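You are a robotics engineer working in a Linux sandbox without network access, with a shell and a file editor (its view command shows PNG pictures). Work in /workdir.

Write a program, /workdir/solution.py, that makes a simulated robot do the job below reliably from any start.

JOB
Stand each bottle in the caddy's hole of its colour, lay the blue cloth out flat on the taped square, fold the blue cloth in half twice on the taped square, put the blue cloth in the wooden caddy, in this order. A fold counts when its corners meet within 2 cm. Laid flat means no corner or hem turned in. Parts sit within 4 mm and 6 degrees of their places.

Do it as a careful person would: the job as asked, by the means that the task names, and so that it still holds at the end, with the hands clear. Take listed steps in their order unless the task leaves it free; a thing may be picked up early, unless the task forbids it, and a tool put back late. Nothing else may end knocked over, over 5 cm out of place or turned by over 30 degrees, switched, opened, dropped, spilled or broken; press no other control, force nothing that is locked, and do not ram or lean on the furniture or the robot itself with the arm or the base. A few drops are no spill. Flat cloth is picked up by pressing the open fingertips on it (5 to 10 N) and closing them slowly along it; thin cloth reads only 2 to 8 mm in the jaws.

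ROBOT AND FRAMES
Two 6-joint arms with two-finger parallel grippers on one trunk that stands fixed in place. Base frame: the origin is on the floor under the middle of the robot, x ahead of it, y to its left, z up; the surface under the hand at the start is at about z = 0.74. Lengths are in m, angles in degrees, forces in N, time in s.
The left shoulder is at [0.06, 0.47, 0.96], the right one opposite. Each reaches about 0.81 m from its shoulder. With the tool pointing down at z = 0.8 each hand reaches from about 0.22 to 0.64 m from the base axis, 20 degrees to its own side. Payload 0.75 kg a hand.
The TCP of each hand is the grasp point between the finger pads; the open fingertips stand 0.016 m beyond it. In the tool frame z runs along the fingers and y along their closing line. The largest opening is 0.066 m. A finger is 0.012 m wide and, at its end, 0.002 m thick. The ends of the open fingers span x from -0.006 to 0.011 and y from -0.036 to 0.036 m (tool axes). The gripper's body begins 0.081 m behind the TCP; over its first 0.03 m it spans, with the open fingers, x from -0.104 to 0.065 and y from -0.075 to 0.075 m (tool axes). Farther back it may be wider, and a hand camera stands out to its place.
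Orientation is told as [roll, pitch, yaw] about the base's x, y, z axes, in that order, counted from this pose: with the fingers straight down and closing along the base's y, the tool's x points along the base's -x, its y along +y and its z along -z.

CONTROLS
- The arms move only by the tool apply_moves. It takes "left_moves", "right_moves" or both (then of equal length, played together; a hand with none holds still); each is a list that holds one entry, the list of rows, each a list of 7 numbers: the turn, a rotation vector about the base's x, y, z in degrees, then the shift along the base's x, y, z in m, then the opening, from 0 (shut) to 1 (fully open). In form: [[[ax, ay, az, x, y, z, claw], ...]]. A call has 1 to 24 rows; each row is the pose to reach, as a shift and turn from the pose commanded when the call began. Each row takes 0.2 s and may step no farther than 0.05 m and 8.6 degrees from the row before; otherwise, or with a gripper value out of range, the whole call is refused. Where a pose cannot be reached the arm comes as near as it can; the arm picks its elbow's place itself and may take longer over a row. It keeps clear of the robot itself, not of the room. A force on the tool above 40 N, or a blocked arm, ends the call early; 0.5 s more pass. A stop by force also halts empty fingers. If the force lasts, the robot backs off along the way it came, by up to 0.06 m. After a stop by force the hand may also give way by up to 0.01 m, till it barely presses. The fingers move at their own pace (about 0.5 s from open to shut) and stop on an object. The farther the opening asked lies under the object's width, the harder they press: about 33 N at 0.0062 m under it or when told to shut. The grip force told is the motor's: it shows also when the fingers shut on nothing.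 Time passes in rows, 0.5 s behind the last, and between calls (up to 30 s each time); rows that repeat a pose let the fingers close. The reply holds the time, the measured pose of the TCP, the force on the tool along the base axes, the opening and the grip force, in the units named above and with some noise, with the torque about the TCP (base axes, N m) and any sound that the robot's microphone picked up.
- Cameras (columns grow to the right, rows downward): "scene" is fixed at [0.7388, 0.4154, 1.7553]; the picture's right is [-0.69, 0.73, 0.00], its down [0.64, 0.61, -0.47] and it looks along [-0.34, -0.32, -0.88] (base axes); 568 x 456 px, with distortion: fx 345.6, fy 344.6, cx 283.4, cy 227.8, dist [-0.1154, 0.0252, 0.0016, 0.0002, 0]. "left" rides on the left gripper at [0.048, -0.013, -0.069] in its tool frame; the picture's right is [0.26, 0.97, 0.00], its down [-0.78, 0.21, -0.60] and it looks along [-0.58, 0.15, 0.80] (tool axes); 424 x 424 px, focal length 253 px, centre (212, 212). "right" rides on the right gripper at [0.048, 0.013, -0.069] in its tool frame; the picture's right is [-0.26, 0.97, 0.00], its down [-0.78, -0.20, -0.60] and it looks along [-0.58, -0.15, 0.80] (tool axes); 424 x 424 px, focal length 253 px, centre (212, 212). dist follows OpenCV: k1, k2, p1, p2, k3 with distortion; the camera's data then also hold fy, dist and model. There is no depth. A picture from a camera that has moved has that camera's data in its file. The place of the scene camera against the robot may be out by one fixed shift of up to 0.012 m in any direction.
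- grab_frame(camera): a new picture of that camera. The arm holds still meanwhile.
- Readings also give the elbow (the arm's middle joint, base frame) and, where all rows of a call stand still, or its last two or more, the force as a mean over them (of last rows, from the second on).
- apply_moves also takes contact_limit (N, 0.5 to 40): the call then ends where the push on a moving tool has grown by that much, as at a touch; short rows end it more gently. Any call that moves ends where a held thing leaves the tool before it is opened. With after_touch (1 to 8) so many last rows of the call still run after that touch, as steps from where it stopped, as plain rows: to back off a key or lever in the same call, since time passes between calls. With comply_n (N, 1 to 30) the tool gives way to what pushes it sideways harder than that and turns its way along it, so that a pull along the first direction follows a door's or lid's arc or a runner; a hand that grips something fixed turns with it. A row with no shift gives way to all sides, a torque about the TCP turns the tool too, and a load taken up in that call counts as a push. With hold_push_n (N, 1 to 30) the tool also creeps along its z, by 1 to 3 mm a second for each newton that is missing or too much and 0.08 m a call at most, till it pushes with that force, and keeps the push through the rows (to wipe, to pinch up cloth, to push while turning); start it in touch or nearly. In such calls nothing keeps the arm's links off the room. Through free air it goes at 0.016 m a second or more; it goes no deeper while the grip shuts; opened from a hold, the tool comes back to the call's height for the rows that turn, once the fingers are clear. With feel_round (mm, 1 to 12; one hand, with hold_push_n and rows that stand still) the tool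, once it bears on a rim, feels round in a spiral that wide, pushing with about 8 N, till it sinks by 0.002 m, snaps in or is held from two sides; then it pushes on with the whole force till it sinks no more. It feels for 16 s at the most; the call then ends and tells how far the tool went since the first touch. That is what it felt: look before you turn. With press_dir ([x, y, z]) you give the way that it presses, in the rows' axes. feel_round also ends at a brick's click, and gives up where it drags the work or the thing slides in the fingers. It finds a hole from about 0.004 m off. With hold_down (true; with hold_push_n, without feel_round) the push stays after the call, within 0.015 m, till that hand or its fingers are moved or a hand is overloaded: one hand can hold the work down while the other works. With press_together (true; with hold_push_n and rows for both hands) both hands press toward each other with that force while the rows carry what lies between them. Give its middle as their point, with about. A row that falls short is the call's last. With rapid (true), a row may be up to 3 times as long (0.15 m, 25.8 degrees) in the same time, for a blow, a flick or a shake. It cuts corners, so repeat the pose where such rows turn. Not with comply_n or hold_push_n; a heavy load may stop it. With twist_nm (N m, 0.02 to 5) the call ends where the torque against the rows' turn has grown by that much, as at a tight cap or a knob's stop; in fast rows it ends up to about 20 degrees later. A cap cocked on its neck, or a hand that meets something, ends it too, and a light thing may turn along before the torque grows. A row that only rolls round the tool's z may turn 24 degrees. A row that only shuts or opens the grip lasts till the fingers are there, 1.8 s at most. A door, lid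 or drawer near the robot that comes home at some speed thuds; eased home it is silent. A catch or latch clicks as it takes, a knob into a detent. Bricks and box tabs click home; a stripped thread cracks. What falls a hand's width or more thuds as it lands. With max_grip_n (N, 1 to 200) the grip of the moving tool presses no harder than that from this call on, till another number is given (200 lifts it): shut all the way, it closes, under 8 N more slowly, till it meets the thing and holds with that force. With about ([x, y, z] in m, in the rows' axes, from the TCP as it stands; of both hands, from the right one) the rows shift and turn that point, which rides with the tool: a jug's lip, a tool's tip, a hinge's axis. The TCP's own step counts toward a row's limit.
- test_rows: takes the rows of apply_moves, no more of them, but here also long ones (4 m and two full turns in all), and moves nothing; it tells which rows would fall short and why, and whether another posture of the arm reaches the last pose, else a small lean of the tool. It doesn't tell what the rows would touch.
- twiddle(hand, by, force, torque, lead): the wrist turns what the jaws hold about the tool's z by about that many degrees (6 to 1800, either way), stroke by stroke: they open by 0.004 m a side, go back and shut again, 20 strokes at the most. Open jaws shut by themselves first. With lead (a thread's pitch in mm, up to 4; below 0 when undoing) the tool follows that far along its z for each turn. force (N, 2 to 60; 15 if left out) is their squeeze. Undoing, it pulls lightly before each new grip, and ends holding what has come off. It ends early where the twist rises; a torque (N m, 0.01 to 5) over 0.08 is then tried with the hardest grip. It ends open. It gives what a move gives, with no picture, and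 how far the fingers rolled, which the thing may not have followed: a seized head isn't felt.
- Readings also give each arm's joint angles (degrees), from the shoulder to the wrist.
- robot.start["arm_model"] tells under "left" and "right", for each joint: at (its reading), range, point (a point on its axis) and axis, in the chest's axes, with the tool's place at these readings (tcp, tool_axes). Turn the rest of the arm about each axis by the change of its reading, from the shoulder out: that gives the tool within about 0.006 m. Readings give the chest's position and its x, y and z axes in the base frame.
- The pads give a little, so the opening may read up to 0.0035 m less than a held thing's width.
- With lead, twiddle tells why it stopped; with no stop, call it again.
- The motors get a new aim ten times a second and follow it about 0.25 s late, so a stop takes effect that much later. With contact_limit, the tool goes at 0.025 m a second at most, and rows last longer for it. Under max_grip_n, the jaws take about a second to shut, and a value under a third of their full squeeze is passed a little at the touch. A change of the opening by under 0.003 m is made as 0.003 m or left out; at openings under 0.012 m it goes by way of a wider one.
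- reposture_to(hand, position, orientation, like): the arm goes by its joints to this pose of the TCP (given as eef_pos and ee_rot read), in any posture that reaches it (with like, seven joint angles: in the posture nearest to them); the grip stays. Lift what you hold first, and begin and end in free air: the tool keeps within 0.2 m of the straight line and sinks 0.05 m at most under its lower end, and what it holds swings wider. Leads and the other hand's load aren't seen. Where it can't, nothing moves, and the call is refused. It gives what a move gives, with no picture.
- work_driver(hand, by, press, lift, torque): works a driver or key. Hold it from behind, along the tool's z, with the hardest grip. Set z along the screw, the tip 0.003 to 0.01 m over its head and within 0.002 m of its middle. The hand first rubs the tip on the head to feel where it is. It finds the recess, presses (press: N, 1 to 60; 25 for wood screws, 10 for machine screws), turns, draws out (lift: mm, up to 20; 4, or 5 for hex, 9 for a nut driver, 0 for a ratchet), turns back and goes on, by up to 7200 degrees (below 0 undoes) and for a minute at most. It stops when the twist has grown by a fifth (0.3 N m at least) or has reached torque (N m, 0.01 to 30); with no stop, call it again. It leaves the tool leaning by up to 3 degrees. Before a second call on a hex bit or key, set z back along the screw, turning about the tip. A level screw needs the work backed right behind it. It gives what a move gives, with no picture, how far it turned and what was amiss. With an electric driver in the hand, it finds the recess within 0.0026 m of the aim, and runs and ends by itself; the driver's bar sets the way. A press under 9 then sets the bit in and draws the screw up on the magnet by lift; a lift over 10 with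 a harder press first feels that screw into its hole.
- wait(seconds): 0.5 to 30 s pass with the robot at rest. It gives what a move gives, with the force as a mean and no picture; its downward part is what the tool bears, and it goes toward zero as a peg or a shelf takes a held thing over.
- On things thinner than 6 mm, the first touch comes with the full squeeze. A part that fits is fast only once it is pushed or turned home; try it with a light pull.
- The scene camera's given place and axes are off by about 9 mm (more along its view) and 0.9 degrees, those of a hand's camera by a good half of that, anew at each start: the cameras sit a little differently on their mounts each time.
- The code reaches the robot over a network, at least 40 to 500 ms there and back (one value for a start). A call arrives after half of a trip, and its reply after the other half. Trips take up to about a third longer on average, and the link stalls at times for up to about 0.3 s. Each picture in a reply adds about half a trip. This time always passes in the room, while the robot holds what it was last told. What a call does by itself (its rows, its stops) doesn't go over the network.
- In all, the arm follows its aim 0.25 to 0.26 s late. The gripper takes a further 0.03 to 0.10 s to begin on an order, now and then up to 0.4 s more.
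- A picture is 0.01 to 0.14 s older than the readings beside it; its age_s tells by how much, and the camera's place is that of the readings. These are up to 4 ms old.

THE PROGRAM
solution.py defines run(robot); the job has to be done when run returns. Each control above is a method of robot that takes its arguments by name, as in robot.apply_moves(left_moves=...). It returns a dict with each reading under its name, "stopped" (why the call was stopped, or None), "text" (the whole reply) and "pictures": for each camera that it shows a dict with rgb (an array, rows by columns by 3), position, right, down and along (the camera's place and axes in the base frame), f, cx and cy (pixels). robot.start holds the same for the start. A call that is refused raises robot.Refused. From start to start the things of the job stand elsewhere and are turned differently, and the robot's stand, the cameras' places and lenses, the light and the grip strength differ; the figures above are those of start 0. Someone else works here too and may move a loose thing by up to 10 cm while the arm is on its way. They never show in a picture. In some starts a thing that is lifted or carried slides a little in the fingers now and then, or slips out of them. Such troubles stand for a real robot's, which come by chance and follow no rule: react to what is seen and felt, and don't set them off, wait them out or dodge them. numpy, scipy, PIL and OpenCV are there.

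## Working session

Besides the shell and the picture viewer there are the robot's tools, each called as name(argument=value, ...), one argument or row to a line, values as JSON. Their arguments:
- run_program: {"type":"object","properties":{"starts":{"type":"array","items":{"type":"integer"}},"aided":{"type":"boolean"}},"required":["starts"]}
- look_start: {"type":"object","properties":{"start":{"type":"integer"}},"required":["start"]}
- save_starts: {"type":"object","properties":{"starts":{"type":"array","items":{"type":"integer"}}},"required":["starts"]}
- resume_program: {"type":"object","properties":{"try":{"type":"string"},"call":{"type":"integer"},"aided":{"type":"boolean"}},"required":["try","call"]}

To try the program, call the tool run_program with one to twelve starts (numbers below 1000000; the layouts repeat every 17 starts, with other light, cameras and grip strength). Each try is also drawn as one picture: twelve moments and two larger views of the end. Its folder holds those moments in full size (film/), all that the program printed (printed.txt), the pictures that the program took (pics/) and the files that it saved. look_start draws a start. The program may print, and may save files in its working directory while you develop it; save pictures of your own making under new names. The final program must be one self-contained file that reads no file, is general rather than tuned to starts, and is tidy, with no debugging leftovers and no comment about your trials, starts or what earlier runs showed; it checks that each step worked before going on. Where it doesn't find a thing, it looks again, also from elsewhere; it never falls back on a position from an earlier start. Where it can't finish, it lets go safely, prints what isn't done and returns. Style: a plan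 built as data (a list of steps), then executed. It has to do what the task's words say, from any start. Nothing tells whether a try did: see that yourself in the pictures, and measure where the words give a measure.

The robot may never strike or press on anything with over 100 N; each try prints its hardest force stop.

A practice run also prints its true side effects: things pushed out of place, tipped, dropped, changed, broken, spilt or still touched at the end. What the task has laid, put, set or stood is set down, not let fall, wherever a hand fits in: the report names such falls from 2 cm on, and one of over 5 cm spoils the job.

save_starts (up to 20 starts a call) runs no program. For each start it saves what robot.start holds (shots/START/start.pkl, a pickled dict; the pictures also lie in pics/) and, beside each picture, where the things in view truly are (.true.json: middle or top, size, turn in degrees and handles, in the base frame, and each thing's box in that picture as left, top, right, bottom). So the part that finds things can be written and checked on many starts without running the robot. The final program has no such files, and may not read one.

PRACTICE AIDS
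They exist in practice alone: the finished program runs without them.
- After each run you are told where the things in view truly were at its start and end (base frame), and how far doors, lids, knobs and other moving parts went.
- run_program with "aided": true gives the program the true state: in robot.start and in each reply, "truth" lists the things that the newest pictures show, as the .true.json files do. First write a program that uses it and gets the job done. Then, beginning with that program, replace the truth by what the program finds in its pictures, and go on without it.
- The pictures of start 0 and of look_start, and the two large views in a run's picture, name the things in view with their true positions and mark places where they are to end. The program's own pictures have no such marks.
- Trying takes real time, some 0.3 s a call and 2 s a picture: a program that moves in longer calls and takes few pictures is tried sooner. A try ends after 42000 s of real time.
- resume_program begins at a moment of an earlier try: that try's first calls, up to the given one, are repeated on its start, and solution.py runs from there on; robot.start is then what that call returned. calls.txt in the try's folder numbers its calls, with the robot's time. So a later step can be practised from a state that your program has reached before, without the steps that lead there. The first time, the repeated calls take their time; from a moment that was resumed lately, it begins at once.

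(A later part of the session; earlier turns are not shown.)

```bash
cd /workdir/dev; cat m5_cloth.py
```

```text
# ---------------------------------------------------------------- handling the cloth

TUNE = dict(bites=(0.02,), tip_bite=0.028, landings="C", fold="P", theta=22, insist=True, stow_bite=0.028, leans=(30, -22))
HOVER, HANG = 0.09, 0.37
INSET, PRESS, LAYER = 0.016, 7.0, 0.002
TABLE_EDGE = -0.21
# A ridge is pinched up this wide and this far from the cloth's edge; with two layers in it, it reads thicker than DOUBLE.
RIDGE, RIDGE_INSET, DOUBLE = 0.039, 0.02, 0.0028
# Where the left hand goes to look for the cloth, and the right hand likewise: place and heading.
SEARCH = (((-0.05, 0.3), 0), ((-0.05, 0.12), -30), ((-0.08, 0.5), 40))


def overlooking(hand):
    return to([-0.08, SIDE[hand] * 0.21, TABLE + 0.35], tool(-SIDE[hand] * 90, 10), 1.0)


def tilted(R, way, degrees):
    """The axes R with the wrist swung toward the heading way."""
    return exp_rot(np.radians(degrees) * np.r_[along(way + 90), 0]) @ R


class Pinch:
    """Where and how a hand presses its open fingertips down, inset from a place on the cloth's edge."""

    def __init__(self, arm, edge, outward, inset, opening, yaw, lean, layers):
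        self.arm, self.hand, self.edge, self.outward, self.inset = arm, arm.name, edge, outward, inset
        self.opening, self.yaw, self.lean, self.layers = opening, yaw, lean, layers
        self.R, self.vertex, self.berth = tool(yaw, lean), None, 0.0

    @property
    def place(self):
        return self.edge - self.inset * self.outward

    @cached_property
    def shape(self):
        return hand_shape(at(self.place), self.R, self.opening)

    @property
    def awkwardness(self):
        return abs(self.lean) / 20 + max(0.0, abs(wrap(self.yaw - self.arm.facing(self.place))) - 100) / 40


class EdgePinch(Pinch):
    """One fingertip on the table beside the cloth's edge, the other bite inside it. sense: which finger is outside."""

    def __init__(self, arm, edge, outward, bite, sense, lean, layers=1, vertex=None):
        opening = min(JAW, bite + 0.02)
        super().__init__(arm, edge, outward, bite - opening / 2, opening, heading(outward) - 90 * sense, lean, layers)
        self.R, self.bite, self.sense, self.vertex = tilted(self.R, heading(outward), 1 + layers), bite, sense, vertex


class RidgePinch(Pinch):
    """Both fingertips on the cloth, on either side of a line that is to become a fold."""

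    def __init__(self, arm, edge, outward, yaw, lean, layers):
        super().__init__(arm, edge, outward, RIDGE_INSET, RIDGE, yaw, lean, layers)
        self.berth = 0.02


def easiest(pinches):
    if not pinches:
        raise Trouble("the cloth is out of reach")
    return min(pinches, key=lambda pinch: pinch.awkwardness)


class Carry:
    """The hands that hold the cloth, moved as one. way: the heading across the held edge or ridge."""

    def __init__(self, arms, way, stretch=0.0):
        self.middle, self.way = np.mean([arm.aim[0][:2] for arm in arms], 0), way
        self.holds = {}
        for arm in arms:
            offset = np.r_[arm.aim[0][:2] - self.middle, 0]
            self.holds[arm.name] = offset + stretch / 2 * unit(offset), arm.aim[1]

    def leg(self, middle, height, way, tilt=0.0, step=0.025):
        turn = exp_rot(np.radians(way - self.way) * UP)
        return leg(step, **{hand: to(at(middle, height) + turn @ offset, tilted(turn @ R, way, tilt))
                            for hand, (offset, R) in self.holds.items()})

    def hoist(self, height, goal, way, tilt=0.0):
        """The legs that lift the cloth till it hangs free, and swing it round to a place."""
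        shares = np.linspace(0, 1, 5)
        return [self.leg(self.middle, 0.5 * height, self.way),
                *(self.leg(self.middle + s * (goal - self.middle), height, self.way + s * (way - self.way), s * tilt) for s in shares),
                leg(rows=2, **{hand: to() for hand in self.holds})]


class Cloth:
    """Both hands' work on the cloth."""

    def __init__(self, rig, bottles):
        self.rig, self.bottles, self.arms = rig, bottles, rig.arms
        self.chance = np.random.default_rng(START)
        self.seen, self.seen_at = None, None
        self.spreads, self.near_misses, self.thin_ridges, self.flat_sides = 0, 0, 0, CLOTH

    # Looking.

    def outline(self):
        """The cloth on and around the square, seen anew if a hand has moved since."""
        if self.seen_at != self.rig.moves:
            self.rig.move(leg(**{hand: overlooking(hand) for hand in HANDS}), leg(rows=2, left=to(), right=to()))
            self.seen, self.seen_at = Outline([self.rig.look(hand) for hand in HANDS]), self.rig.moves
            report_cloth(self.seen)  #dev
        return self.seen

    def find(self):
        """The cloth wherever it lies."""
        heap = Outline([self.rig.look("scene")], (0.05, 0.0), 0.65)
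        for place, yaw in SEARCH:
            if heap.area > HEAP_AREA:
                break
            self.rig.move(leg(**{h: to(at(np.array(place) * [1, SIDE[h]], 0.35), tool(SIDE[h] * yaw), 1.0) for h in HANDS}),
                          leg(left=to(), right=to()))
            heap = max((Outline([self.rig.look(h)], (0.05, 0.0), 0.65) for h in HANDS), key=lambda found: found.area)
        if heap.area < HEAP_AREA:
            raise Trouble("the blue cloth is not to be seen")
        return heap

    def aim_anew(self, pinch):
        """Corrects a pinch by a look from close above."""
        near = Outline([self.rig.look(pinch.hand)], pinch.place, 0.16)
        SPY.log[-1]["tag"] = "hover"  #dev
        if pinch.vertex is not None:
            shifts = [v.place - pinch.vertex.place for v in near.vertices if v.outward @ pinch.vertex.outward > 0.8]
            shift = min(shifts, key=np.linalg.norm, default=np.ones(2))
            if np.linalg.norm(shift) < 0.018:
                pinch.edge = pinch.edge + shift
                say("   vertex shift", pinch.hand, np.round(shift * 1000, 1))  #dev
                return
        steps = np.arange(0.025, -0.025, -0.001)
        inside = [step for step in steps if near.found and near.depth(pinch.edge + step * pinch.outward) > 0]
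        say("   edge shift", pinch.hand, np.round(inside[:1], 3))  #dev
        if not inside or inside[0] == steps[0]:
            raise Trouble("the cloth's edge is not where it was")
        pinch.edge = pinch.edge + inside[0] * pinch.outward

    # Pinching.

    def pinches(self, hand, edge, outward, bite, senses=(1, -1), **more):
        """The pinches at an edge that the arm can make clear of the caddy and its bottles."""
        options = [EdgePinch(self.arms[hand], edge, outward, bite, sense, lean, **more)
                   for sense, lean in product(senses, (0, 8, 16, 24, 32, -8, -16))]
        return [pinch for pinch in options if pinch.place[0] > TABLE_EDGE + 0.02 and self.is_clear(pinch.shape)
                and all(pinch.arm.reaches(at(pinch.place, height), pinch.R) for height in (0, 0.04))]

    def is_clear(self, shape):
        caddy, low = self.bottles.caddy, shape[shape[:, 2] < TABLE + RIM + 0.008, :2]
        return self.bottles.clearance(shape) > 0.012 and not (caddy.covers(low, 0.008) & ~caddy.in_tray(low, -0.008)).any()

    def holds(self, hand):
        return self.arms[hand].claw < 0.01 and self.arms[hand].opening > 0.0004

    def check_holds(self, hands):
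        if not all(self.holds(hand) for hand in hands):
            raise Trouble("the cloth is not in the fingers")

    def approach(self, *pinches):
        """Goes over the places to pinch and looks at them again."""
        self.rig.move(leg(**{p.hand: to(at(p.place + p.berth * p.outward, HOVER), p.R, 1.0) for p in pinches}),
                      leg(**{p.hand: to() for p in pinches}))
        for pinch in pinches:
            self.aim_anew(pinch)

    def take(self, *pinches, least=None, force=PRESS):
        """Presses the open fingertips down, shuts them slowly and lifts a little; least: what each must then read."""
        rig, hands = self.rig, [pinch.hand for pinch in pinches]

        def at_height(height):
            floors = {p: p.layers * LAYER / 2 + CADDY_FLOOR * self.bottles.caddy.in_tray(p.place) for p in pinches}
            return {p.hand: to(at(p.place, floors[p] + height), p.R, p.opening / JAW) for p in pinches}

        rig.move(leg(0.03, **at_height(0.02)), leg(0.01, **at_height(0.007)))
        rig.settle(hands, 0.0015)
        rig.move(leg(**at_height(0.0)), free=False)
        push = rig.press(hands, force)
        start = {p.hand: p.arm.pose()[0][:2] for p in pinches}  #dev
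        for rows in (6, 2, 1):
            with suppress(Stopped):
                rig.move(leg(rows=rows, **{h: to(claw=0.0, press=push[h]) for h in hands}),
                         leg(rows=2, **{h: to(press=push[h]) for h in hands}), free=False, max_grip_n=200)
                break
        for p in pinches:  #dev
            say("   shut", p.hand, "lean", p.lean, "op", round(p.arm.opening * 1000, 1), "off", np.round((start[p.hand] - p.place) * 1000, 1), "slid", np.round((p.arm.pose()[0][:2] - start[p.hand]) * 1000, 1), "F", p.arm.force)  #dev
        if not all(self.holds(h) and self.arms[h].opening > (least or {}).get(h, 0.0) for h in hands):
            [rig.look(h, "missed") for h in hands]  #dev
            rig.move(leg(rows=5, **{p.hand: to(claw=p.opening / JAW, press=push[p.hand]) for p in pinches}),
                     leg(**{h: to(press=push[h]) for h in hands}), leg(0.015, **at_height(0.03)), free=False)
            raise Trouble("the fingers have not caught the cloth")
        rig.move(leg(0.012, rows=2, **{h: to(at(self.arms[h].pose()[0], 0.026)) for h in hands}))
        for pinch in pinches:  #dev
            rig.look(pinch.hand, "up"); report_hold(pinch)  #dev
        self.check_holds(hands)

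    def let_go(self, hands):
        """Opens the fingers a little and draws them off the cloth, the way they point."""
        def drawn(back, rise, opening):
            return {h: to(self.arms[h].aim[0] - back * self.arms[h].pose()[1][:, 2] + rise * UP, claw=opening / JAW) for h in hands}

        say("   set", cloth_mm(), spread_of(), "tilt", [np.round(np.degrees(np.arcsin(self.arms[h].pose()[1][:2, 2]))).tolist() for h in hands])  #dev
        self.rig.move(leg(rows=2, **drawn(0, 0.002, 0.014)), leg(**{h: to() for h in hands}), leg(0.012, **drawn(0.035, 0.002, 0.014)),
                      leg(0.03, **drawn(0.05, 0.06, 0.03)), free=False)
        [self.rig.look(h, "off") for h in hands]  #dev

    def release(self, hands, way, wipe=0.0, opening=0.046, lift=HOVER):
        def opened(advance, rise=0.0):
            goals = {}
            for hand in hands:
                p, R = self.arms[hand].aim
                p = p + np.r_[way, 0] * (opening / 2 + advance)
                slope = abs(self.arms[hand].eased(p, R)[2, 1])
                goals[hand] = to(p + (rise + slope * opening / 2) * UP, claw=opening / JAW)
            return goals

        self.rig.move(leg(rows=3, **opened(0.0)), leg(0.012, rows=2, **opened(wipe)), leg(0.025, **opened(wipe, lift)), free=False)
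        [self.rig.look(h, "off") for h in hands]  #dev

    def heap_on_square(self, hand):
        """Carries the cloth that hangs from one hand to the square, and draws it out there."""
        mirror = [1, SIDE[hand]]
        self.rig.move(leg(0.03, **{hand: to(at(self.arms[hand].aim[0], 0.3))}), leg(**{OTHER[hand]: resting(OTHER[hand])}),
                      leg(**{hand: to(at(np.array([-0.1, -0.05]) * mirror, 0.27), tool(-45 * SIDE[hand]))}),
                      leg(0.035, **{hand: to(at(np.array([0.03, 0.05]) * mirror, 0.05))}),
                      leg(0.03, **{hand: to(at(np.array([0.07, 0.08]) * mirror, 0.02))}))
        self.let_go([hand])

    def set_free(self):
        """Lays down what the hands still hold, and lifts them off."""
        holding = [hand for hand in HANDS if self.holds(hand)]
        places = {hand: self.arms[hand].aim[0] for hand in HANDS}
        empty = {h: to(at(places[h], max(0.14, places[h][2] - TABLE)), claw=1.0) for h in HANDS if h not in holding}
        if empty:
            self.rig.move(leg(rows=2, **{h: to(claw=max(self.arms[h].claw, 0.5)) for h in empty}), leg(0.03, **empty))
        if len(holding) == 1 and (places[holding[0]][2] > TABLE + 0.1 or (np.abs(places[holding[0]][:2]) > SQUARE_HALF).any()):
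            self.heap_on_square(holding[0])
        elif holding:
            middle = np.mean([places[h][:2] for h in holding], 0)
            shift = np.clip(middle, -0.08, 0.08) - middle
            self.rig.move(leg(0.03, **{h: to(places[h] + np.r_[shift / 2, 0]) for h in holding}),
                          leg(0.03, **{h: to(at(places[h][:2] + shift, 0.015)) for h in holding}), free=False)
            self.let_go(holding)

    def draw_in(self, carry, length, y, glide, tilt):
        """Lets the hanging cloth down beyond the table's edge and draws it in; the edge smooths its lower corners."""
        self.rig.look("scene", "hang"); say("   hang", cloth_mm(), spread_of())  #dev
        self.check_holds(HANDS)
        stations = ((-0.03, length - 0.005), (-0.012, length - 0.04), (0.2 * length, 0.45 * length),
                    (0.45 * length, 0.27 * length), (length - 0.008, glide))
        return [carry.leg([TABLE_EDGE + x, y], height, 0, tilt, 0.008 + length / 14) for x, height in stations]

    # Bringing it to the square.

    def middle_pinch(self, heap):
        """A pinch with both fingertips on the cloth, as near its middle as may be."""
        spots = [spot for spot in grid(heap.centre, 0.16, 0.02) if heap.depth(spot) > 0.012]
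        for spot in sorted(spots, key=lambda spot: dist(spot, heap.centre)):
            hand = HANDS[int(spot[1] < 0)]
            ways = [along(self.arms[hand].facing(spot) + 90 + turn) for turn in (0, -45, 45)]
            options = [pinch for way in ways for pinch in self.pinches(hand, spot + 0.013 * way, way, 0.046, [1], layers=2)]
            if options:
                return easiest(options)
        raise Trouble("the cloth is out of reach")

    def fetch(self):
        """Takes the cloth by its middle and lays it on the square."""
        pinch = self.middle_pinch(self.find())
        for height in (0.22, 0.14):
            hand = pinch.hand
            self.rig.move(leg(**{hand: to(at(pinch.place, height), pinch.R, 1.0), OTHER[hand]: resting(OTHER[hand])}), leg(**{hand: to()}))
            heap = Outline([self.rig.look(hand)], pinch.place, 0.22)
            if not heap.found:
                raise Trouble("the cloth is not where it was")
            pinch = self.middle_pinch(heap)
        say("FETCH", pinch.hand, pinch.place)  #dev
        self.rig.move(leg(**{pinch.hand: to(at(pinch.place, HOVER), pinch.R, 1.0)}))
        self.take(pinch)
        self.heap_on_square(pinch.hand)

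    # Opening it up.

    def trail(self, hand):
        """Lets the cloth hang from one hand and draws it out across the square; the other hand then looks."""
        other, side = OTHER[hand], SIDE[hand]
        start, end = np.array([-0.18, -0.14 * side]), np.array([0.11, 0.17 * side])
        way = unit(end - start)
        R = tool(heading(way) - 90 * side)
        self.rig.move(leg(**{hand: to(at((self.arms[hand].aim[0][:2] + start) / 2, 0.25)), other: resting(other)}),
                      leg(**{hand: to(at(start, HANG), R)}), leg(rows=3, **{hand: to()}),
                      leg(0.035, **{hand: to(at(end - 0.11 * way, 0.04))}), leg(0.03, **{hand: to(at(end, 0.02))}))
        self.check_holds([hand])
        self.rig.move(leg(**{other: overlooking(other)}), leg(**{other: to()}))
        outline = Outline([self.rig.look(other)])
        SPY.log[-1]["tag"] = "trail"  #dev
        return outline

    def tip_pinches(self, hand, vertex):
        """The pinches at a pointed place, each with how little it is liked."""
        return [(pinch.awkwardness + abs(turn) / 25 + 1.5 * (pinch.sense != SIDE[hand]), pinch) for turn in (0, -25, 25)
                for pinch in self.pinches(hand, vertex.place, along(heading(vertex.outward) + turn), TUNE["tip_bite"], vertex=vertex)]

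    def first_hold(self, outline):
        options = [(min(vertex.unlike_corner, 6.0) + cost / 2 + self.chance.random(), pinch)
                   for vertex in sorted(outline.vertices, key=lambda v: v.unlike_corner)[:5]
                   for hand in HANDS for cost, pinch in self.tip_pinches(hand, vertex)]
        return min(options, key=lambda option: option[0], default=(0, None))[1]

    def second_hold(self, holder, outline):
        """Where the free hand takes the trailing cloth, and how long the trail is."""
        p, R = holder.pose()
        length = np.linalg.norm(outline.points - p[:2], axis=1).max() if outline.found else 0.0
        options = []
        for vertex in outline.vertices:
            span, flaw = dist(vertex.place, p[:2]), min(vertex.unlike_corner, 4.0) / 2
            dislike = flaw + 60 * (length - span)
            if length > 0.29:
                dislike = min(dislike + 1.5, 2 * flaw + 60 * max(0.0, span - 0.265) + 100 * max(0.0, 0.21 - span))
            if dislike < 6:
                options += [(dislike + cost / 3, pinch) for cost, pinch in self.tip_pinches(OTHER[holder.name], vertex)
                            if cdist(pinch.shape, hand_shape(p, R)).min() > 0.035]
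        if not options:
            raise Trouble("the trailing cloth shows no tip to take")
        return min(options, key=lambda option: option[0])[1], length

    def open_up(self, held):
        """Passes the cloth from hand to hand by its lowest tip till both hold it far apart, and lays it out."""
        say("OPEN UP", held.hand, np.round(held.edge, 3), round(held.vertex.unlike_corner, 1))  #dev
        self.rig.move(leg(**{OTHER[held.hand]: resting(OTHER[held.hand])}))
        self.approach(held)
        self.take(held)
        for passes in range(4):
            second, length = self.second_hold(held.arm, self.trail(held.hand))
            report_hold(held); say("TRAIL", round(length, 3), (np.round(second.edge, 3), round(dist(second.edge, held.arm.pose()[0][:2]), 3), round(second.vertex.angle), round(second.vertex.unlike_corner, 1)))  #dev
            self.approach(second)
            self.take(second)
            if length > 0.24 or passes == 3:
                break
            self.let_go([held.hand])
            held = second
        carry = self.hang_taut(dict.fromkeys(HANDS, tool(0)), 0.36)
        self.rig.move(*self.draw_in(carry, 0.25, 0.0, 0.04, 0), carry.leg([0.1, 0], 0.02, 0), free=False)
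        self.let_go(HANDS)

    def hang_taut(self, axes, widest):
        """Lets the cloth hang between both hands beyond the table's edge, and draws them apart till it is taut."""
        rig, arms = self.rig, self.arms
        left, right = (arms[h].pose()[0][:2] for h in HANDS)
        width, turn, goal = dist(left, right) - 0.01, wrap(heading(left - right) - 90), np.array([TABLE_EDGE - 0.025, 0.0])

        def pair(middle, height, share=1.0):
            goals = {}
            for h in HANDS:
                p = at(middle + SIDE[h] * width / 2 * along(90 + (1 - share) * turn), height)
                spin = arms[h].yaw_of(at(goal), axes[h]) - arms[h].yaw_of(*arms[h].aim)
                goals[h] = to(p, between((*arms[h].aim, 0, 0), (p, axes[h], 0, 0), [share], spin)[0][1])
            return goals

        rig.move(leg(0.03, **pair((left + right) / 2, 0.14, 0.0)), leg(**pair((left + right) / 4 + 0.3 * goal, 0.24, 0.5)),
                 leg(**pair(0.6 * goal, 0.3)), leg(**pair(goal, 0.29)))
        while width < widest:
            self.check_holds(HANDS)
            width += 0.012
            rig.move(leg(rows=2, **pair(goal, 0.29)), free=False)
            reached = dist(*(arms[h].pose()[0] for h in HANDS))
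            say("   stretch", round(width, 3), round(reached, 3), [arms[h].force.tolist() for h in HANDS], [arms[h].opening for h in HANDS])  #dev
            if reached < width - 0.009:
                return Carry(arms.values(), 0, reached - 0.001 - width)
        return Carry(arms.values(), 0)

    def hem_pinches(self, left, right, outward, bite):
        """The best two pinches for the hem between two corners, with how little they are liked; or None."""
        options = []
        for hand, corner, other in (("left", left, right), ("right", right, left)):
            inward = unit(other.place - corner.place)
            sense = 1 if wrap(heading(outward) - heading(inward)) > 0 else -1
            options.append(self.pinches(hand, corner.place + INSET * inward, outward, bite, [sense], vertex=corner))
        pairs = [(sum(abs(pinch.lean - 16) / 30 for pinch in pair), pair) for pair in product(*options)
                 if cdist(pair[0].shape, pair[1].shape).min() > 0.045]
        return min(pairs, key=lambda option: option[0], default=None)

    def best_hem(self, outline):
        """The two pinches for the likeliest hem that the hands can take, or None."""
        options, bite = [], self.chance.choice(TUNE["bites"])
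        for doubt, first, second in sorted(outline.hems(), key=lambda hem: hem[0])[:6]:
            outward = along(heading(second.place - first.place) - 90)
            best = self.hem_pinches(*sorted((first, second), key=lambda vertex: -vertex.place[1]), outward, bite)
            say("  hem", round(doubt, 1), np.round(first.place, 3), np.round(second.place, 3), best and (round(best[0], 1), [p.lean for p in best[1]]))  #dev
            if best:
                options.append((doubt + best[0] / 2 + (1 + self.spreads) * self.chance.random(), best[1]))
        return min(options, key=lambda option: option[0], default=(0, None))[1]

    def spread(self, pair):
        """Takes the cloth by the ends of one hem and lays it out."""
        landing = self.chance.choice(list(TUNE["landings"]))
        say("SPREAD", landing, "bite", pair[0].bite, "sense", pair[0].sense, [np.round(p.edge, 3) for p in pair])  #dev
        self.approach(*pair)
        self.take(*pair)
        carry = self.hang_taut({p.hand: tool(-90 * SIDE[p.hand], max(p.lean, 8)) for p in pair}, 0.245)
        end = CLOTH.mean() / 2 - pair[0].bite - 0.015
        tilt, glide, last = {"A": (0, 0.02, 0.005), "B": (25, 0.045, 0.035), "C": (25, 0.04, 0.01)}[landing]
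        self.rig.move(*self.draw_in(carry, 0.25, 0.0, glide, tilt), carry.leg([end - 0.008, 0], glide, 0, tilt, 0.02),
                      carry.leg([end, 0], last, 0, tilt, 0.012), free=False)
        [self.rig.look(h, "laid") for h in HANDS]  #dev
        self.release(HANDS, along(0), 0.03) if landing == "A" else self.let_go(HANDS)

    def is_flat(self):
        outline, slack = self.outline(), 0.007 + 0.001 * min(self.near_misses, 4)
        flat = outline.found and outline.is_spread(slack) and outline.gaps.max() < 0.005 + slack and outline.is_on_square()
        if flat:
            self.flat_sides = outline.sides
        return flat

    def flatten(self):
        """Does the next thing toward a cloth that lies flat on the square."""
        outline = self.outline()
        if outline.area < HEAP_AREA or np.abs(outline.centre).max() > SQUARE_HALF.min():
            return self.fetch()
        self.near_misses += outline.is_spread(0.015)
        pair = (self.spreads < 4 or outline.is_spread(0.015)) and outline.area > 0.42 * CLOTH.prod() and self.best_hem(outline)
        self.spreads = self.spreads + 1 if pair else 0
        if pair:
            return self.spread(pair)
        held = self.first_hold(outline)
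        return self.open_up(held) if held else self.fetch()

    # Folding: the line of the fold is pinched up and lifted, so that the two halves hang together.

    def fold_once(self):
        say("FOLD 1", TUNE["fold"])  #dev
        outline = self.outline()
        near_right, far_right, far_left, near_left = outline.box
        left, right = (near_left + far_left) / 2, (near_right + far_right) / 2
        across = unit(left - right)
        leans = {"P": (0, 24), "Q": (16, 16)}[TUNE["fold"]]
        pair = (RidgePinch(self.arms["left"], left, across, heading(-across), leans[0], 1),
                RidgePinch(self.arms["right"], right, -across, heading(across), leans[1], 1))
        self.approach(*pair)
        self.take(*pair)
        length, ahead = (outline.sides[0] - RIDGE) / 2, outline.sides[0] / 4 - RIDGE / 2 + 0.004
        if TUNE["fold"] == "P":
            carry, way = Carry(self.arms.values(), heading(across) + 90, 0.004), 120
            end = np.array([-0.015, 0.02]) + ahead * along(way)
            self.rig.move(*carry.hoist(length + 0.025, end - 0.16 * along(way), way))
            self.rig.look("scene", "hang"); say("   hang", cloth_mm(), spread_of())  #dev
            self.check_holds(HANDS)
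            stations = ((0.16, length + 0.012, 0), (0.07, length - 0.016, 0), (0.05, 0.68 * length, 6), (0.018, 0.3 * length, 16), (0, 0.008, 20))
            self.rig.move(*(carry.leg(end - back * along(way), height, way, tilt, 0.016) for back, height, tilt in stations), free=False)
        else:
            carry, way = Carry(self.arms.values(), heading(across) - 90, 0.004), -TUNE["theta"]
            centre = np.array([-0.166 + 0.064 * np.cos(np.radians(way)) - 0.137 * np.sin(np.radians(way)), -0.022])
            end, on = centre + ahead * along(way), np.array([TABLE_EDGE + length, -0.025])
            self.rig.move(*carry.hoist(0.14, np.array([TABLE_EDGE - 0.033, on[1]]), 0, 25))
            self.rig.move(*self.draw_in(carry, length, on[1], 0.02, 25),
                          *(carry.leg(on + s * (end - on), 0.02, s * way, 25, 0.018) for s in (0.3, 0.6, 0.94)),
                          carry.leg(end, 0.008, way, 25, 0.008), free=False)
        self.let_go(HANDS)

    def is_folded(self, parts):
        outline = self.outline()
        return (outline.found and (np.abs(np.sort(outline.sides) - np.sort(self.flat_sides / parts)) < 0.025).all()
                and outline.area > 0.8 * outline.sides.prod())

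    def is_halved(self):
        return self.is_folded([2, 1])

    def fold_twice(self):
        outline = self.outline()
        middles = (outline.box + np.roll(outline.box, 1, 0)) / 2
        ends = middles[::2] if dist(*middles[::2]) < dist(*middles[1::2]) else middles[1::2]
        left, right = sorted(ends, key=lambda end: end @ [1, -1])
        across = unit(left - right)
        force = (7.0, 10.0, 5.0)[self.thin_ridges % 3]
        say("FOLD 2", np.round(left, 3), np.round(right, 3), round(heading(-across)), force)  #dev
        pair = (RidgePinch(self.arms["left"], left, across, heading(-across), TUNE["leans"][0], 2),
                RidgePinch(self.arms["right"], right, -across, heading(-across), TUNE["leans"][1], 2))
        self.approach(*pair)
        self.thin_ridges += 1
        self.take(*pair, least={"right" if TUNE["fold"] == "P" else "left": DOUBLE * (TUNE["insist"] and self.thin_ridges < 4)}, force=force)
        self.thin_ridges = 0
        length, carry = (outline.sides.max() - RIDGE) / 2, Carry(self.arms.values(), heading(across) - 90, 0.004)
        self.rig.move(*carry.hoist(length + 0.03, np.array([TABLE_EDGE - 0.033, 0.0]), 0, 25))
        self.rig.move(*self.draw_in(carry, length, 0.0, 0.022, 25), carry.leg([-0.006, 0], 0.022, 0, 25, 0.018),
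                      carry.leg([0, 0], 0.011, 0, 25, 0.008), free=False)
        self.let_go(HANDS)

    def is_quartered(self):
        return self.is_folded([2, 2])

    # Putting it away.

    def stow(self):
        """Takes the folded cloth by its last fold and draws it over the caddy's rim into the tray."""
        say("STOW")  #dev
        outline, caddy = self.outline(), self.bottles.caddy
        near_right, far_right, far_left, near_left = outline.box
        edge, outward = (far_left + far_right) / 2, unit(far_right - near_right)
        pinch = easiest(self.pinches("right", edge, outward, TUNE["stow_bite"], [-1], layers=4))
        self.rig.move(leg(left=resting("left")))
        self.approach(pinch)
        self.take(pinch)
        length, way = outline.sides[0] - pinch.bite / 2, caddy.yaw - 90
        carry = Carry([pinch.arm], heading(outward))

        def station(advance, height, tilt, step=0.016):
            return carry.leg(caddy.tray + advance * along(way), height, way, tilt, step)

        carry.middle = carry.middle - 0.2 * length * outward
        self.rig.move(*carry.hoist(length + 0.03, caddy.tray - 0.16 * along(way), way), station(-0.15, length + 0.008, 0))
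        self.rig.look("scene", "hang"); self.rig.look("right", "hangr"); say("   hang", cloth_mm(), spread_of())  #dev
        self.check_holds(["right"])
        self.rig.move(station(-0.1, length + 0.006, 5), station(-0.045, 0.75 * length, 15), station(0.01, 0.042, 25),
                      station(length / 2 - 0.016, 0.032, 25), station(length / 2 - 0.008, CADDY_FLOOR + 0.012, 25, 0.008), free=False)
        self.let_go(["right"])

    def is_stowed(self):
        if self.seen_at == self.rig.moves and self.is_quartered() and self.outline().is_on_square():
            return False
        caddy = self.bottles.caddy
        self.rig.move(leg(right=to(at(caddy.tray, 0.2), tool(caddy.yaw), 1.0)), leg(rows=2, right=to()))
        outline = Outline([self.rig.look("right")], caddy.tray, 0.2, CADDY_FLOOR + 4 * LAYER)
        SPY.log[-1]["tag"] = "end"; say("END", cloth_mm(), spread_of(), outline.found and (np.round(outline.sides, 3), np.round(outline.gaps, 3)))  #dev
        return outline.area > HEAP_AREA and caddy.in_tray(outline.points, 0.004).all()
```

```bash
cd /workdir/dev; sed -n 345,422p m1_core.py
```

```text
            self.information = information + slopes @ weight @ slopes.T
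            self.evidence = evidence + slopes @ weight @ (errors @ slopes - base)
            self.errors = np.linalg.solve(self.information, self.evidence)


class Arm:
    """One arm: its kinematics and what it was last told."""

    def __init__(self, name, start, calibration):
        self.name, self.side, self.calibration = name, SIDE[name], calibration
        self.share = slice(0, 15) if name == "left" else slice(15, 30)
        model = start["arm_model"][name]
        origin, axes = np.array(start["chest position"]), np.array(start["chest axes"])
        self.zero = np.array(model["at"])[JOINTS]
        self.limits = np.array(model["range"], float)[JOINTS].T
        self.limits[0, 2] = LEAST_BEND
        self.pivots = origin + np.array(model["point"])[JOINTS] @ axes
        self.axes = unit(np.array(model["axis"])[JOINTS] @ axes)
        self.home = (origin + np.array(model["tcp"]) @ axes,
                     Rotation.from_matrix((np.array(model["tool_axes"]) @ axes).T).as_matrix())
        self.wrist = -TIP - UP * ((self.home[0] - self.pivots[4]) @ self.home[1][:, 2])
        self.mount_known, self.calibrations = False, 0
        self.q = self.zero.copy()
        self.read(start)
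        view = View(start["pictures"][name])
        p, R = self.forward(self.q)[:2]
        self.mount = ((view.p - p) @ R, R.T @ view.R)
        self.claw = min(1.0, self.opening / JAW)
        self.resume()

    @property
    def errors(self):
        return self.calibration.errors[self.share]

    @property
    def shoulder(self):
        origin, axes = self.calibration.stand()
        return origin + axes @ (self.pivots[1] + self.errors[6:9])

    def forward(self, q):
        """The TCP's place, axes and Jacobian as the motors tell them."""
        turns = exp_rot(self.axes * np.radians(q - self.zero)[:, None])
        R, shift, pivots, axes = np.eye(3), np.zeros(3), [], []
        for turn, pivot, axis in zip(turns, self.pivots, self.axes):
            pivots.append(R @ pivot + shift)
            axes.append(R @ axis)
            R = R @ turn
            shift = pivots[-1] - R @ pivot
        p = R @ self.home[0] + shift
        return p, R @ self.home[1], np.vstack([np.cross(axes, p - np.array(pivots)).T, np.array(axes).T])

    def inverse(self, p, R, q):
        """Joint angles near q for that TCP pose, and by how much they miss it."""
        weight = np.array([1, 1, 1, 0.2, 0.2, 0.2])
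        for _ in range(40):
            p_now, R_now, jacobian = self.forward(q)
            miss = np.r_[p - p_now, log_rot(R @ R_now.T)] * weight
            if np.linalg.norm(miss) < 1e-4:
                break
            jacobian = jacobian * weight[:, None]
            step = np.degrees(np.linalg.solve(jacobian.T @ jacobian + 2e-5 * np.eye(6), jacobian.T @ miss))
            q = np.clip(q + step * min(1.0, 15 / np.abs(step).max()), *self.limits)
        return q, float(np.linalg.norm(miss))

    def true_tcp(self, q):
        p, R = self.forward(q + np.degrees(self.errors[:6]))[:2]
        origin, axes = self.calibration.stand()
        return origin + axes @ (p + self.errors[6:9]), axes @ R

    def pose(self, q=None):
        """Where the fingertips truly are."""
        p, R = self.true_tcp(self.q if q is None else q)
        return p + R @ TIP, R

    def solve(self, p, R, q=None):
        """The motor readings (near q) that bring the fingertips to that pose, and by how much they miss it."""
        facing, offsets = self.facing(p), np.degrees(self.errors[:6])
        usual = np.array([-self.side * facing, 30, 75, 0, 70, self.side * wrap(swing_and_yaw(R)[1] - facing)])
```

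```bash
cd /workdir/dev; cat m3_see_cloth.py m4_bottles.py m6_plan.py
```

```text
# ---------------------------------------------------------------- seeing the cloth

CLOTH = np.array([0.256, 0.274])
HEAP_AREA, STRIDE = 0.006, 0.002


def blueness(view):
    """Per pixel: about 1 on the blue cloth, 0 or less on the table and the other things."""
    red, green, blue = np.moveaxis(view.log - view.grey, -1, 0)
    return np.minimum(blue - red, 2.6 * (blue - green))


def side_of(points):
    """The line through a stretch of outline, its direction from first to last, and how much it wavers."""
    line = fit_line(points)
    way = np.array([line[1], -line[0]])
    return line, way * np.sign(way @ (points[-1] - points[0]) + 1e-12), float(np.std(points @ line[:2]))


class Vertex:
    """A pointed place of an outline, with the ways along its two sides."""

    def __init__(self, points, index):
        self.index = index
        sides = [side_of(points[(index + sign * np.arange(3, 18)) % len(points)]) for sign in (-1, 1)]
        self.ways = np.array([side[1] for side in sides])
        self.angle = (heading(self.ways[0]) - heading(self.ways[1])) % 360
        self.outward = -along(heading(self.ways[1]) + self.angle / 2)
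        self.apex = crossing(sides[0][0], sides[1][0])
        self.blunt = float(np.linalg.norm(points - self.apex, axis=1).min())
        self.waver = sides[0][2] + sides[1][2]
        self.place = self.apex if self.blunt < 0.005 else points[index]

    @property
    def unlike_corner(self):
        """Below about 2 for a corner of the cloth that lies free."""
        return abs(self.angle - 88) / 15 + max(0.0, self.blunt - 0.0015) / 0.0015 + self.waver / 0.0012


class Outline:
    """The cloth's outline on the table, anticlockwise, as far as all the views agree on it."""

    def __init__(self, views, centre=(0.0, 0.0), reach=0.32, height=0.002):
        cell = reach / 250
        run = np.arange(-250, 251) * cell
        places = at(np.asarray(centre)[:2] + np.stack(np.meshgrid(run, run), -1), height)
        blue = np.full(places.shape[:2], np.inf)
        for view in views:
            shade, clear = np.moveaxis(view.sample(np.dstack([blueness(view), view.clear]), places), -1, 0)
            blue = np.where(clear > 0.99, np.minimum(blue, shade), blue)
        unseen = np.isinf(blue)
        unseen[[0, -1]] = unseen[:, [0, -1]] = True
        mask = cv2.morphologyEx((~unseen & (blue > 0.27)).astype(np.uint8), cv2.MORPH_CLOSE, np.ones((3, 3), np.uint8))
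        contours = cv2.findContours(mask, cv2.RETR_EXTERNAL, cv2.CHAIN_APPROX_NONE)[0]
        contour = max(contours, key=cv2.contourArea, default=None)
        self.area = 0.0 if contour is None else cv2.contourArea(contour) * cell ** 2
        self.found, self.vertices = self.area > 0.0008, []
        if not self.found:
            return
        moments = cv2.moments(contour)
        self.centre = places[0, 0, :2] + cell * np.array([moments["m10"], moments["m01"]]) / moments["m00"]
        ring = gaussian_filter1d(contour[::-1, 0].astype(float), 0.0012 / cell, axis=0, mode="wrap")
        lengths = np.r_[0, np.cumsum(np.linalg.norm(np.diff(ring, axis=0), axis=1))] * cell
        ring = np.stack([np.interp(np.arange(0, lengths[-1], STRIDE), lengths, column) for column in ring.T], -1)
        self.points = places[0, 0, :2] + cell * ring
        self.true_edge = read_pixels(cv2.dilate(unseen.astype(np.float32), np.ones((5, 5), np.uint8)), ring) < 0.01
        back, on = np.roll(self.points, 10, 0) - self.points, np.roll(self.points, -10, 0) - self.points
        angles = np.degrees(np.arctan2(back[:, 1], back[:, 0]) - np.arctan2(on[:, 1], on[:, 0])) % 360
        pointed = (angles < 145) & (angles == minimum_filter1d(angles, 19, mode="wrap"))
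        pointed &= minimum_filter1d(self.true_edge, 21, mode="wrap")
        self.vertices = [Vertex(self.points, index) for index in np.flatnonzero(pointed)]

    def depth(self, place):
        """How far a place lies inside the outline; below zero outside it."""
        return cv2.pointPolygonTest(self.points.astype(np.float32) * 1000, tuple(1000 * float(x) for x in place[:2]), True) / 1000

    def hems(self):
        """(doubt, corner, corner) for the pairs of vertices that may be the two ends of one hem, anticlockwise."""
        found = []
        for first, second in permutations(self.vertices, 2):
            chord, length = second.place - first.place, dist(second.place, first.place)
            aims = abs(wrap(heading(first.ways[1]) - heading(chord))) + abs(wrap(heading(second.ways[0]) - heading(-chord)))
            stretch = np.roll(self.points, -first.index, 0)[:(second.index - first.index) % len(self.points) + 1]
            bulge = np.abs((stretch - first.place) @ along(heading(chord) - 90)).max()
            misfit = max(0.0, CLOTH[0] - length) / 0.02 + max(0.0, length - CLOTH[1]) / 0.005
            flaws = sorted(min(vertex.unlike_corner, 5.0) for vertex in (first, second))
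            doubt = aims / 18 + min(bulge, 0.04) / 0.025 + misfit + flaws[0] / 1.5 + flaws[1] / 4
            if doubt < 7.5:
                found.append((doubt, first, second))
        return found

    @cached_property
    def box(self):
        """The near right, far right, far left and near left corner of the smallest rectangle around the outline."""
        corners = cv2.boxPoints(cv2.minAreaRect(self.points.astype(np.float32) * 1000)).astype(float) / 1000
        return np.array(sorted(corners, key=lambda corner: (heading(corner - corners.mean(0)) + 180) % 360))

    @property
    def sides(self):
        """The box's length away from the robot, and across."""
        return np.linalg.norm(self.box[[1, 3]] - self.box[0], axis=1)

    @property
    def skew(self):
        return heading(self.box[1] - self.box[0])

    @property
    def gaps(self):
        """How far the box's corners lie off the cloth."""
        return np.array([-self.depth(corner) for corner in self.box])

    def corners(self):
        """The vertices at the box's four corners."""
        if len(self.vertices) < 4:
            raise Trouble("the cloth shows no four corners")
        return [min(self.vertices, key=lambda vertex: dist(vertex.place, corner)) for corner in self.box]

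    def is_spread(self, slack):
        """Whether the outline is as long and as wide as the whole cloth, and fills its box."""
        return (np.sort(self.sides) > CLOTH - slack).all() and self.area > (0.965 - 4 * slack) * self.sides.prod()

    def is_on_square(self):
        return (np.abs(self.points).max(0) < SQUARE_HALF + 0.005).all() and abs(self.skew) < 12
# ---------------------------------------------------------------- handling the bottles

GRIP_HEIGHT, OVER_BOTTLES, CARRY = 0.046, 0.14, RIM + 0.014
BOTTLE_GRIP, WIDE_OF_BOTTLE = 12.0, 0.054
BOTTLE_BALLS = np.array([(0.018, 0.018), (0.038, 0.018), (0.058, 0.018), (0.08, 0.012), (0.103, 0.007)])
# Where the right hand goes to look over its side of the table: place, height and heading.
LOOKOUTS = (((-0.14, -0.32), 0.31, 25), ((-0.12, -0.52), 0.28, 60), ((-0.1, -0.2), 0.28, -30),
            ((0.0, -0.42), 0.3, 0), ((-0.1, -0.62), 0.3, 0), ((-0.05, -0.05), 0.3, 60))


class Bottles:
    """The bottles and the caddy as last seen, and the right hand's work on them."""

    def __init__(self, rig):
        self.rig, self.arm = rig, rig.arms["right"]
        self.caddy, self.loose, self.stood, self.doubted = None, {}, set(), {}
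        # The bottle in the hand: its colour, and its foot and axis in the hand's frame.
        self.colour, self.hold = None, None

    def places(self, but=None):
        places = {**self.loose, **{colour: self.caddy.hole(colour) for colour in self.stood}}
        return np.array([place for colour, place in places.items() if colour != but]).reshape(-1, 2)

    def clearance(self, points, but=None):
        """How far points in space stay from the bottles."""
        return min((float((cdist(points, at(place) + BOTTLE_BALLS[:, :1] * UP) - BOTTLE_BALLS[:, 1]).min())
                    for place in self.places(but)), default=1.0)

    def all_stand(self):
        """Looks from more and more places till the caddy and every bottle are found; gives whether all are in it."""
        views = []
        for place, height, yaw in LOOKOUTS:
            self.rig.move(leg(right=to(at(place, height), tool(yaw), 1.0)), leg(right=to()))
            views.append(self.rig.look("right"))
            if len(views) > 1 and self.understand(views):
                return not self.loose
        raise Trouble("the caddy or a bottle is not to be seen")

    def understand(self, views):
        caddy = find_caddy(views, (-0.02, -0.36), 0.25)
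        if caddy is None:
            say("no caddy")  #dev
            return False
        self.caddy = caddy
        self.stood = {colour for colour in COLOURS if stands_in_hole(views, caddy, colour)}
        self.loose = find_bottles(views, (-0.04, -0.38), 0.32, set(COLOURS) - self.stood, caddy)
        report_bottles(self)  #dev
        return len(self.stood) + len(self.loose) == len(COLOURS)

    def best_yaw(self, place, floor, colour, liked):
        """The heading with which hand and camera keep best clear of the other bottles."""
        def merit(yaw):
            p, R = at(place, floor + GRIP_HEIGHT), tool(yaw)
            sight = np.linspace(p + R @ (self.arm.mount[0] - TIP), at(place - 0.025 * along(yaw), RIM), 6)
            room = self.clearance(np.vstack([hand_shape(p, R, WIDE_OF_BOTTLE), sight]), colour)
            return min(room, 0.016) - 2e-5 * abs(yaw - liked)

        return max(self.arm.facing(place) + np.arange(-150, 151, 10), key=merit)

    def close_in(self, colour):
        """Goes over a bottle and makes sure that it has not been moved meanwhile."""
        place = self.loose[colour]
        yaw = self.best_yaw(place, 0.0, colour, self.arm.facing(place) + 40)
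        self.rig.move(leg(right=to(at(place, OVER_BOTTLES), tool(yaw), 1.0)), leg(right=to()))
        foot, _, score = bottle_near(self.rig.look("right"), place, self.places(colour))
        say("close", colour, round(yaw), np.round((foot[:2] - place) * 1000, 1), round(score, 2), "true", truth_of(colour, foot[:2]))  #dev
        if score > 0.3 and dist(foot[:2], place) < 0.007:
            self.loose[colour] = (place + foot[:2]) / 2
        elif colour not in self.doubted or dist(self.doubted[colour], place) > 0.005:
            self.doubted[colour] = place
            raise Trouble(f"the {colour} bottle may have been moved")

    def holds(self):
        return self.hold is not None and abs(self.arm.opening - 2 * BOTTLE_RADIUS) < 0.005

    def held_pose(self, pose=None):
        """The foot and the axis of the held bottle."""
        p, R = pose or self.arm.pose()
        return p + R @ self.hold[0], R @ self.hold[1]

    def look_at_hold(self):
        """Sees how the bottle now sits in the fingers; gives the picture."""
        if not self.holds():
            raise Trouble("the bottle is not in the hand")
        view = self.rig.look("right")
        p, R = view.tool
        fits = [fit_bottle([view], *self.held_pose(view.tool), R.T * [[slide], [0.001], [slide]], R.T[:2] * [[tilt], [0.02]])
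                for slide, tilt in ((0.0025, 0.04), (0.007, 0.14))]
        foot, axis, score = fits[int(fits[1][2] > fits[0][2] + 0.05)]
        say("  hold", np.round((foot - self.held_pose(view.tool)[0]) * 1000, 1), np.round(np.degrees(axis[:2]), 1), [round(f[2], 2) for f in fits], "foot", np.round((foot - at([0, 0])) * 1000, 1), "true", truth_of(self.colour, foot[:2]))  #dev
        if score > 0.35:
            self.hold = (foot - p) @ R, axis @ R
        return view

    def grasp(self, colour):
        """Takes hold of a standing bottle and lifts it off the table."""
        place = self.loose[colour]
        self.rig.move(leg(0.02, right=to(at(place, OVER_BOTTLES - 0.015), claw=WIDE_OF_BOTTLE / JAW)),
                      leg(0.025, right=to(at(place, GRIP_HEIGHT))))
        self.rig.settle(["right"])
        self.rig.move(leg(right=to(claw=0.0)), leg(rows=4, right=to()), max_grip_n=BOTTLE_GRIP)
        p, R = self.arm.pose()
        self.colour, self.hold = colour, ((at(place) - p) @ R * [1, 0, 1], unit(UP @ R * [1, 0, 1]))
        if self.holds():
            self.rig.move(leg(0.008, right=to(self.arm.aim[0] + 0.024 * UP)))
        self.look_at_hold()

    def let_go(self):
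        self.hold, p = None, self.arm.aim[0]
        self.rig.move(leg(rows=2, right=to(claw=WIDE_OF_BOTTLE / JAW)), leg(rows=2, right=to()),
                      leg(0.03, right=to(at(p, max(OVER_BOTTLES, p[2] - TABLE)))))

    def carrying(self, place, height, yaw):
        """The hand's goal that has the held bottle upright with its foot that high over a place."""
        foot, axis = self.hold
        R = tool(yaw) @ exp_rot(np.cross(axis, -UP))
        return to(at(place, height) - R @ foot, R)

    def way(self, start, end):
        """Places to pass on a low way that keeps clear of the other bottles, or None."""
        others = self.places(self.colour)

        def cost(via):
            track = np.vstack([np.linspace(start, via, 20), np.linspace(via, end, 20)])
            room = cdist(track, others).min() if len(others) else 1.0
            return dist(start, via) + dist(via, end) + 30 * max(0.0, 0.054 - room), room

        vias = [via for via in grid((start + end) / 2, 0.2, 0.02) if via[0] > -SQUARE_HALF[0] - 0.015]
        via = min(vias, key=cost)
        return [via, end] if cost(via)[1] > 2 * BOTTLE_RADIUS + 0.008 else None

    def carry(self, end, yaw):
        """Carries the held bottle as low as the way allows."""
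        start, first_yaw = self.held_pose()[0][:2], self.arm.yaw_of(*self.arm.aim)
        way = self.way(start, end)
        height, way = (CARRY, way) if way else (BOTTLE_HEIGHT + 0.02, [end])
        shares = np.cumsum(np.linalg.norm(np.diff([start, *way], axis=0), axis=1) + 1e-6)
        yaws = first_yaw + (yaw - first_yaw) * shares / shares[-1]
        self.rig.move(leg(0.012, right=self.carrying(start, height, first_yaw)), leg(right=to()),
                      *(leg(0.018, right=self.carrying(place, height, y)) for place, y in zip(way, yaws)),
                      leg(right=to()), leg(0.01, rows=2, right=self.carrying(end, RIM + 0.007, yaw)))

    def insert(self, hole, yaw):
        """Brings the held bottle right over the hole under it, and lowers it to the hole's floor."""
        rig = self.rig
        for attempt in range(10):
            view = self.look_at_hold()
            found, score = climb(lambda near: ring_score([view], near, 0.001, 0.4), hole, (0.002, 0.0006, 0.0002))
            if score < 0.22:
                raise Trouble("the hole is not under the bottle")
            hole, miss = found, self.held_pose(view.tool)[0] - at(found, RIM + 0.005)
            say("  ring", round(float(score), 2), "miss", np.round(miss * 1000, 1))  #dev
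            if np.hypot(*miss[:2]) < 0.0011 + 0.0002 * attempt and miss[2] > -0.005:
                rig.move(leg(0.004, right=to(self.arm.aim[0] - (0.013 + miss[2]) * UP)), free=False)
                show(rig, "entered", "right")  #dev
                if self.held_pose()[0][2] < TABLE + RIM - 0.004:
                    rig.move(leg(0.007, right=to(self.arm.aim[0] - (RIM - 0.008 - CADDY_FLOOR) * UP)), free=False)
                    self.look_at_hold()
                    if self.held_pose()[0][2] < TABLE + CADDY_FLOOR + 0.007:
                        return
                rig.move(leg(0.008, right=self.carrying(hole, RIM + 0.005, yaw)))
            rig.come_anew(right=self.carrying(hole, RIM + 0.005, yaw))
        raise Trouble(f"the {self.colour} bottle does not go into its hole")

    def stand_next(self):
        colour = max(self.loose, key=lambda name: self.caddy.hole(name)[1])
        self.close_in(colour)
        self.grasp(colour)
        hole = self.caddy.hole(colour)
        yaw = self.best_yaw(hole, CADDY_FLOOR, colour, 90)
        self.carry(hole, yaw)
        self.insert(hole, yaw)
        self.let_go()

    def set_free(self):
        """Stands a held bottle back where it was taken, and lifts the open hand clear."""
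        if self.holds():
            place = self.loose[self.colour]
            yaw = self.best_yaw(place, 0.0, self.colour, self.arm.facing(place) + 40)
            self.carry(place, yaw)
            self.look_at_hold()
            self.rig.move(leg(0.008, right=self.carrying(place, -0.001, yaw)), free=False)
        self.let_go()
# ---------------------------------------------------------------- the plan

class Step(NamedTuple):
    """One part of the job. act is repeated till is_done sees its result; set_free tidies up after a mishap."""

    name: str
    is_done: Callable
    act: Callable
    set_free: Callable
    tries: int
    # Whether the step can only begin on what the one before it has left.
    builds_on_last: bool = False


def make_plan(rig):
    bottles = Bottles(rig)
    cloth = Cloth(rig, bottles)
    return [
        Step("find the taped square", rig.has_bearings, rig.get_bearings, rig.rest, 3),
        Step("stand each bottle in its hole", bottles.all_stand, bottles.stand_next, bottles.set_free, 20),
        Step("lay the cloth flat on the square", cloth.is_flat, cloth.flatten, cloth.set_free, TUNE.get("rounds", 40)),
        Step("fold the cloth in half", cloth.is_halved, cloth.fold_once, cloth.set_free, 8, True),
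        Step("fold the cloth in half again", cloth.is_quartered, cloth.fold_twice, cloth.set_free, 8, True),
        Step("put the cloth in the caddy", cloth.is_stowed, cloth.stow, cloth.set_free, 6, True),
        Step("take the hands clear", rig.is_resting, rig.rest, rig.rest, 2),
    ]


def execute(plan, mishaps):
    """Works through the plan, going back where an earlier result is lost; gives the steps left undone."""
    index, tries = 0, [0] * len(plan)
    while index < len(plan):
        step = plan[index]
        try:
            if step.is_done():
                say("DONE", step.name); SPY.save()  #dev
                index += 1
                continue
            if step.builds_on_last and not plan[index - 1].is_done():
                index -= 1
                continue
            if tries[index] < step.tries and not TUNE.get("late", bool)():
                step.act()
        except mishaps as mishap:
            print(f"{step.name}: {mishap}")
            say("MISHAP", step.name, mishap)  #dev
            for _ in range(3):
                with suppress(*mishaps):
                    step.set_free()
                    break
        tries[index] += 1
        if tries[index] > step.tries:
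            break
    return plan[index:]


def run(robot):
    rig, mishaps = Rig(robot), (Trouble, robot.Refused)
    undone = execute(make_plan(rig), mishaps)
    if undone:
        with suppress(*mishaps):
            rig.rest()
    print("Not done: " + "; ".join(step.name for step in undone) if undone else "All steps are done.")
```

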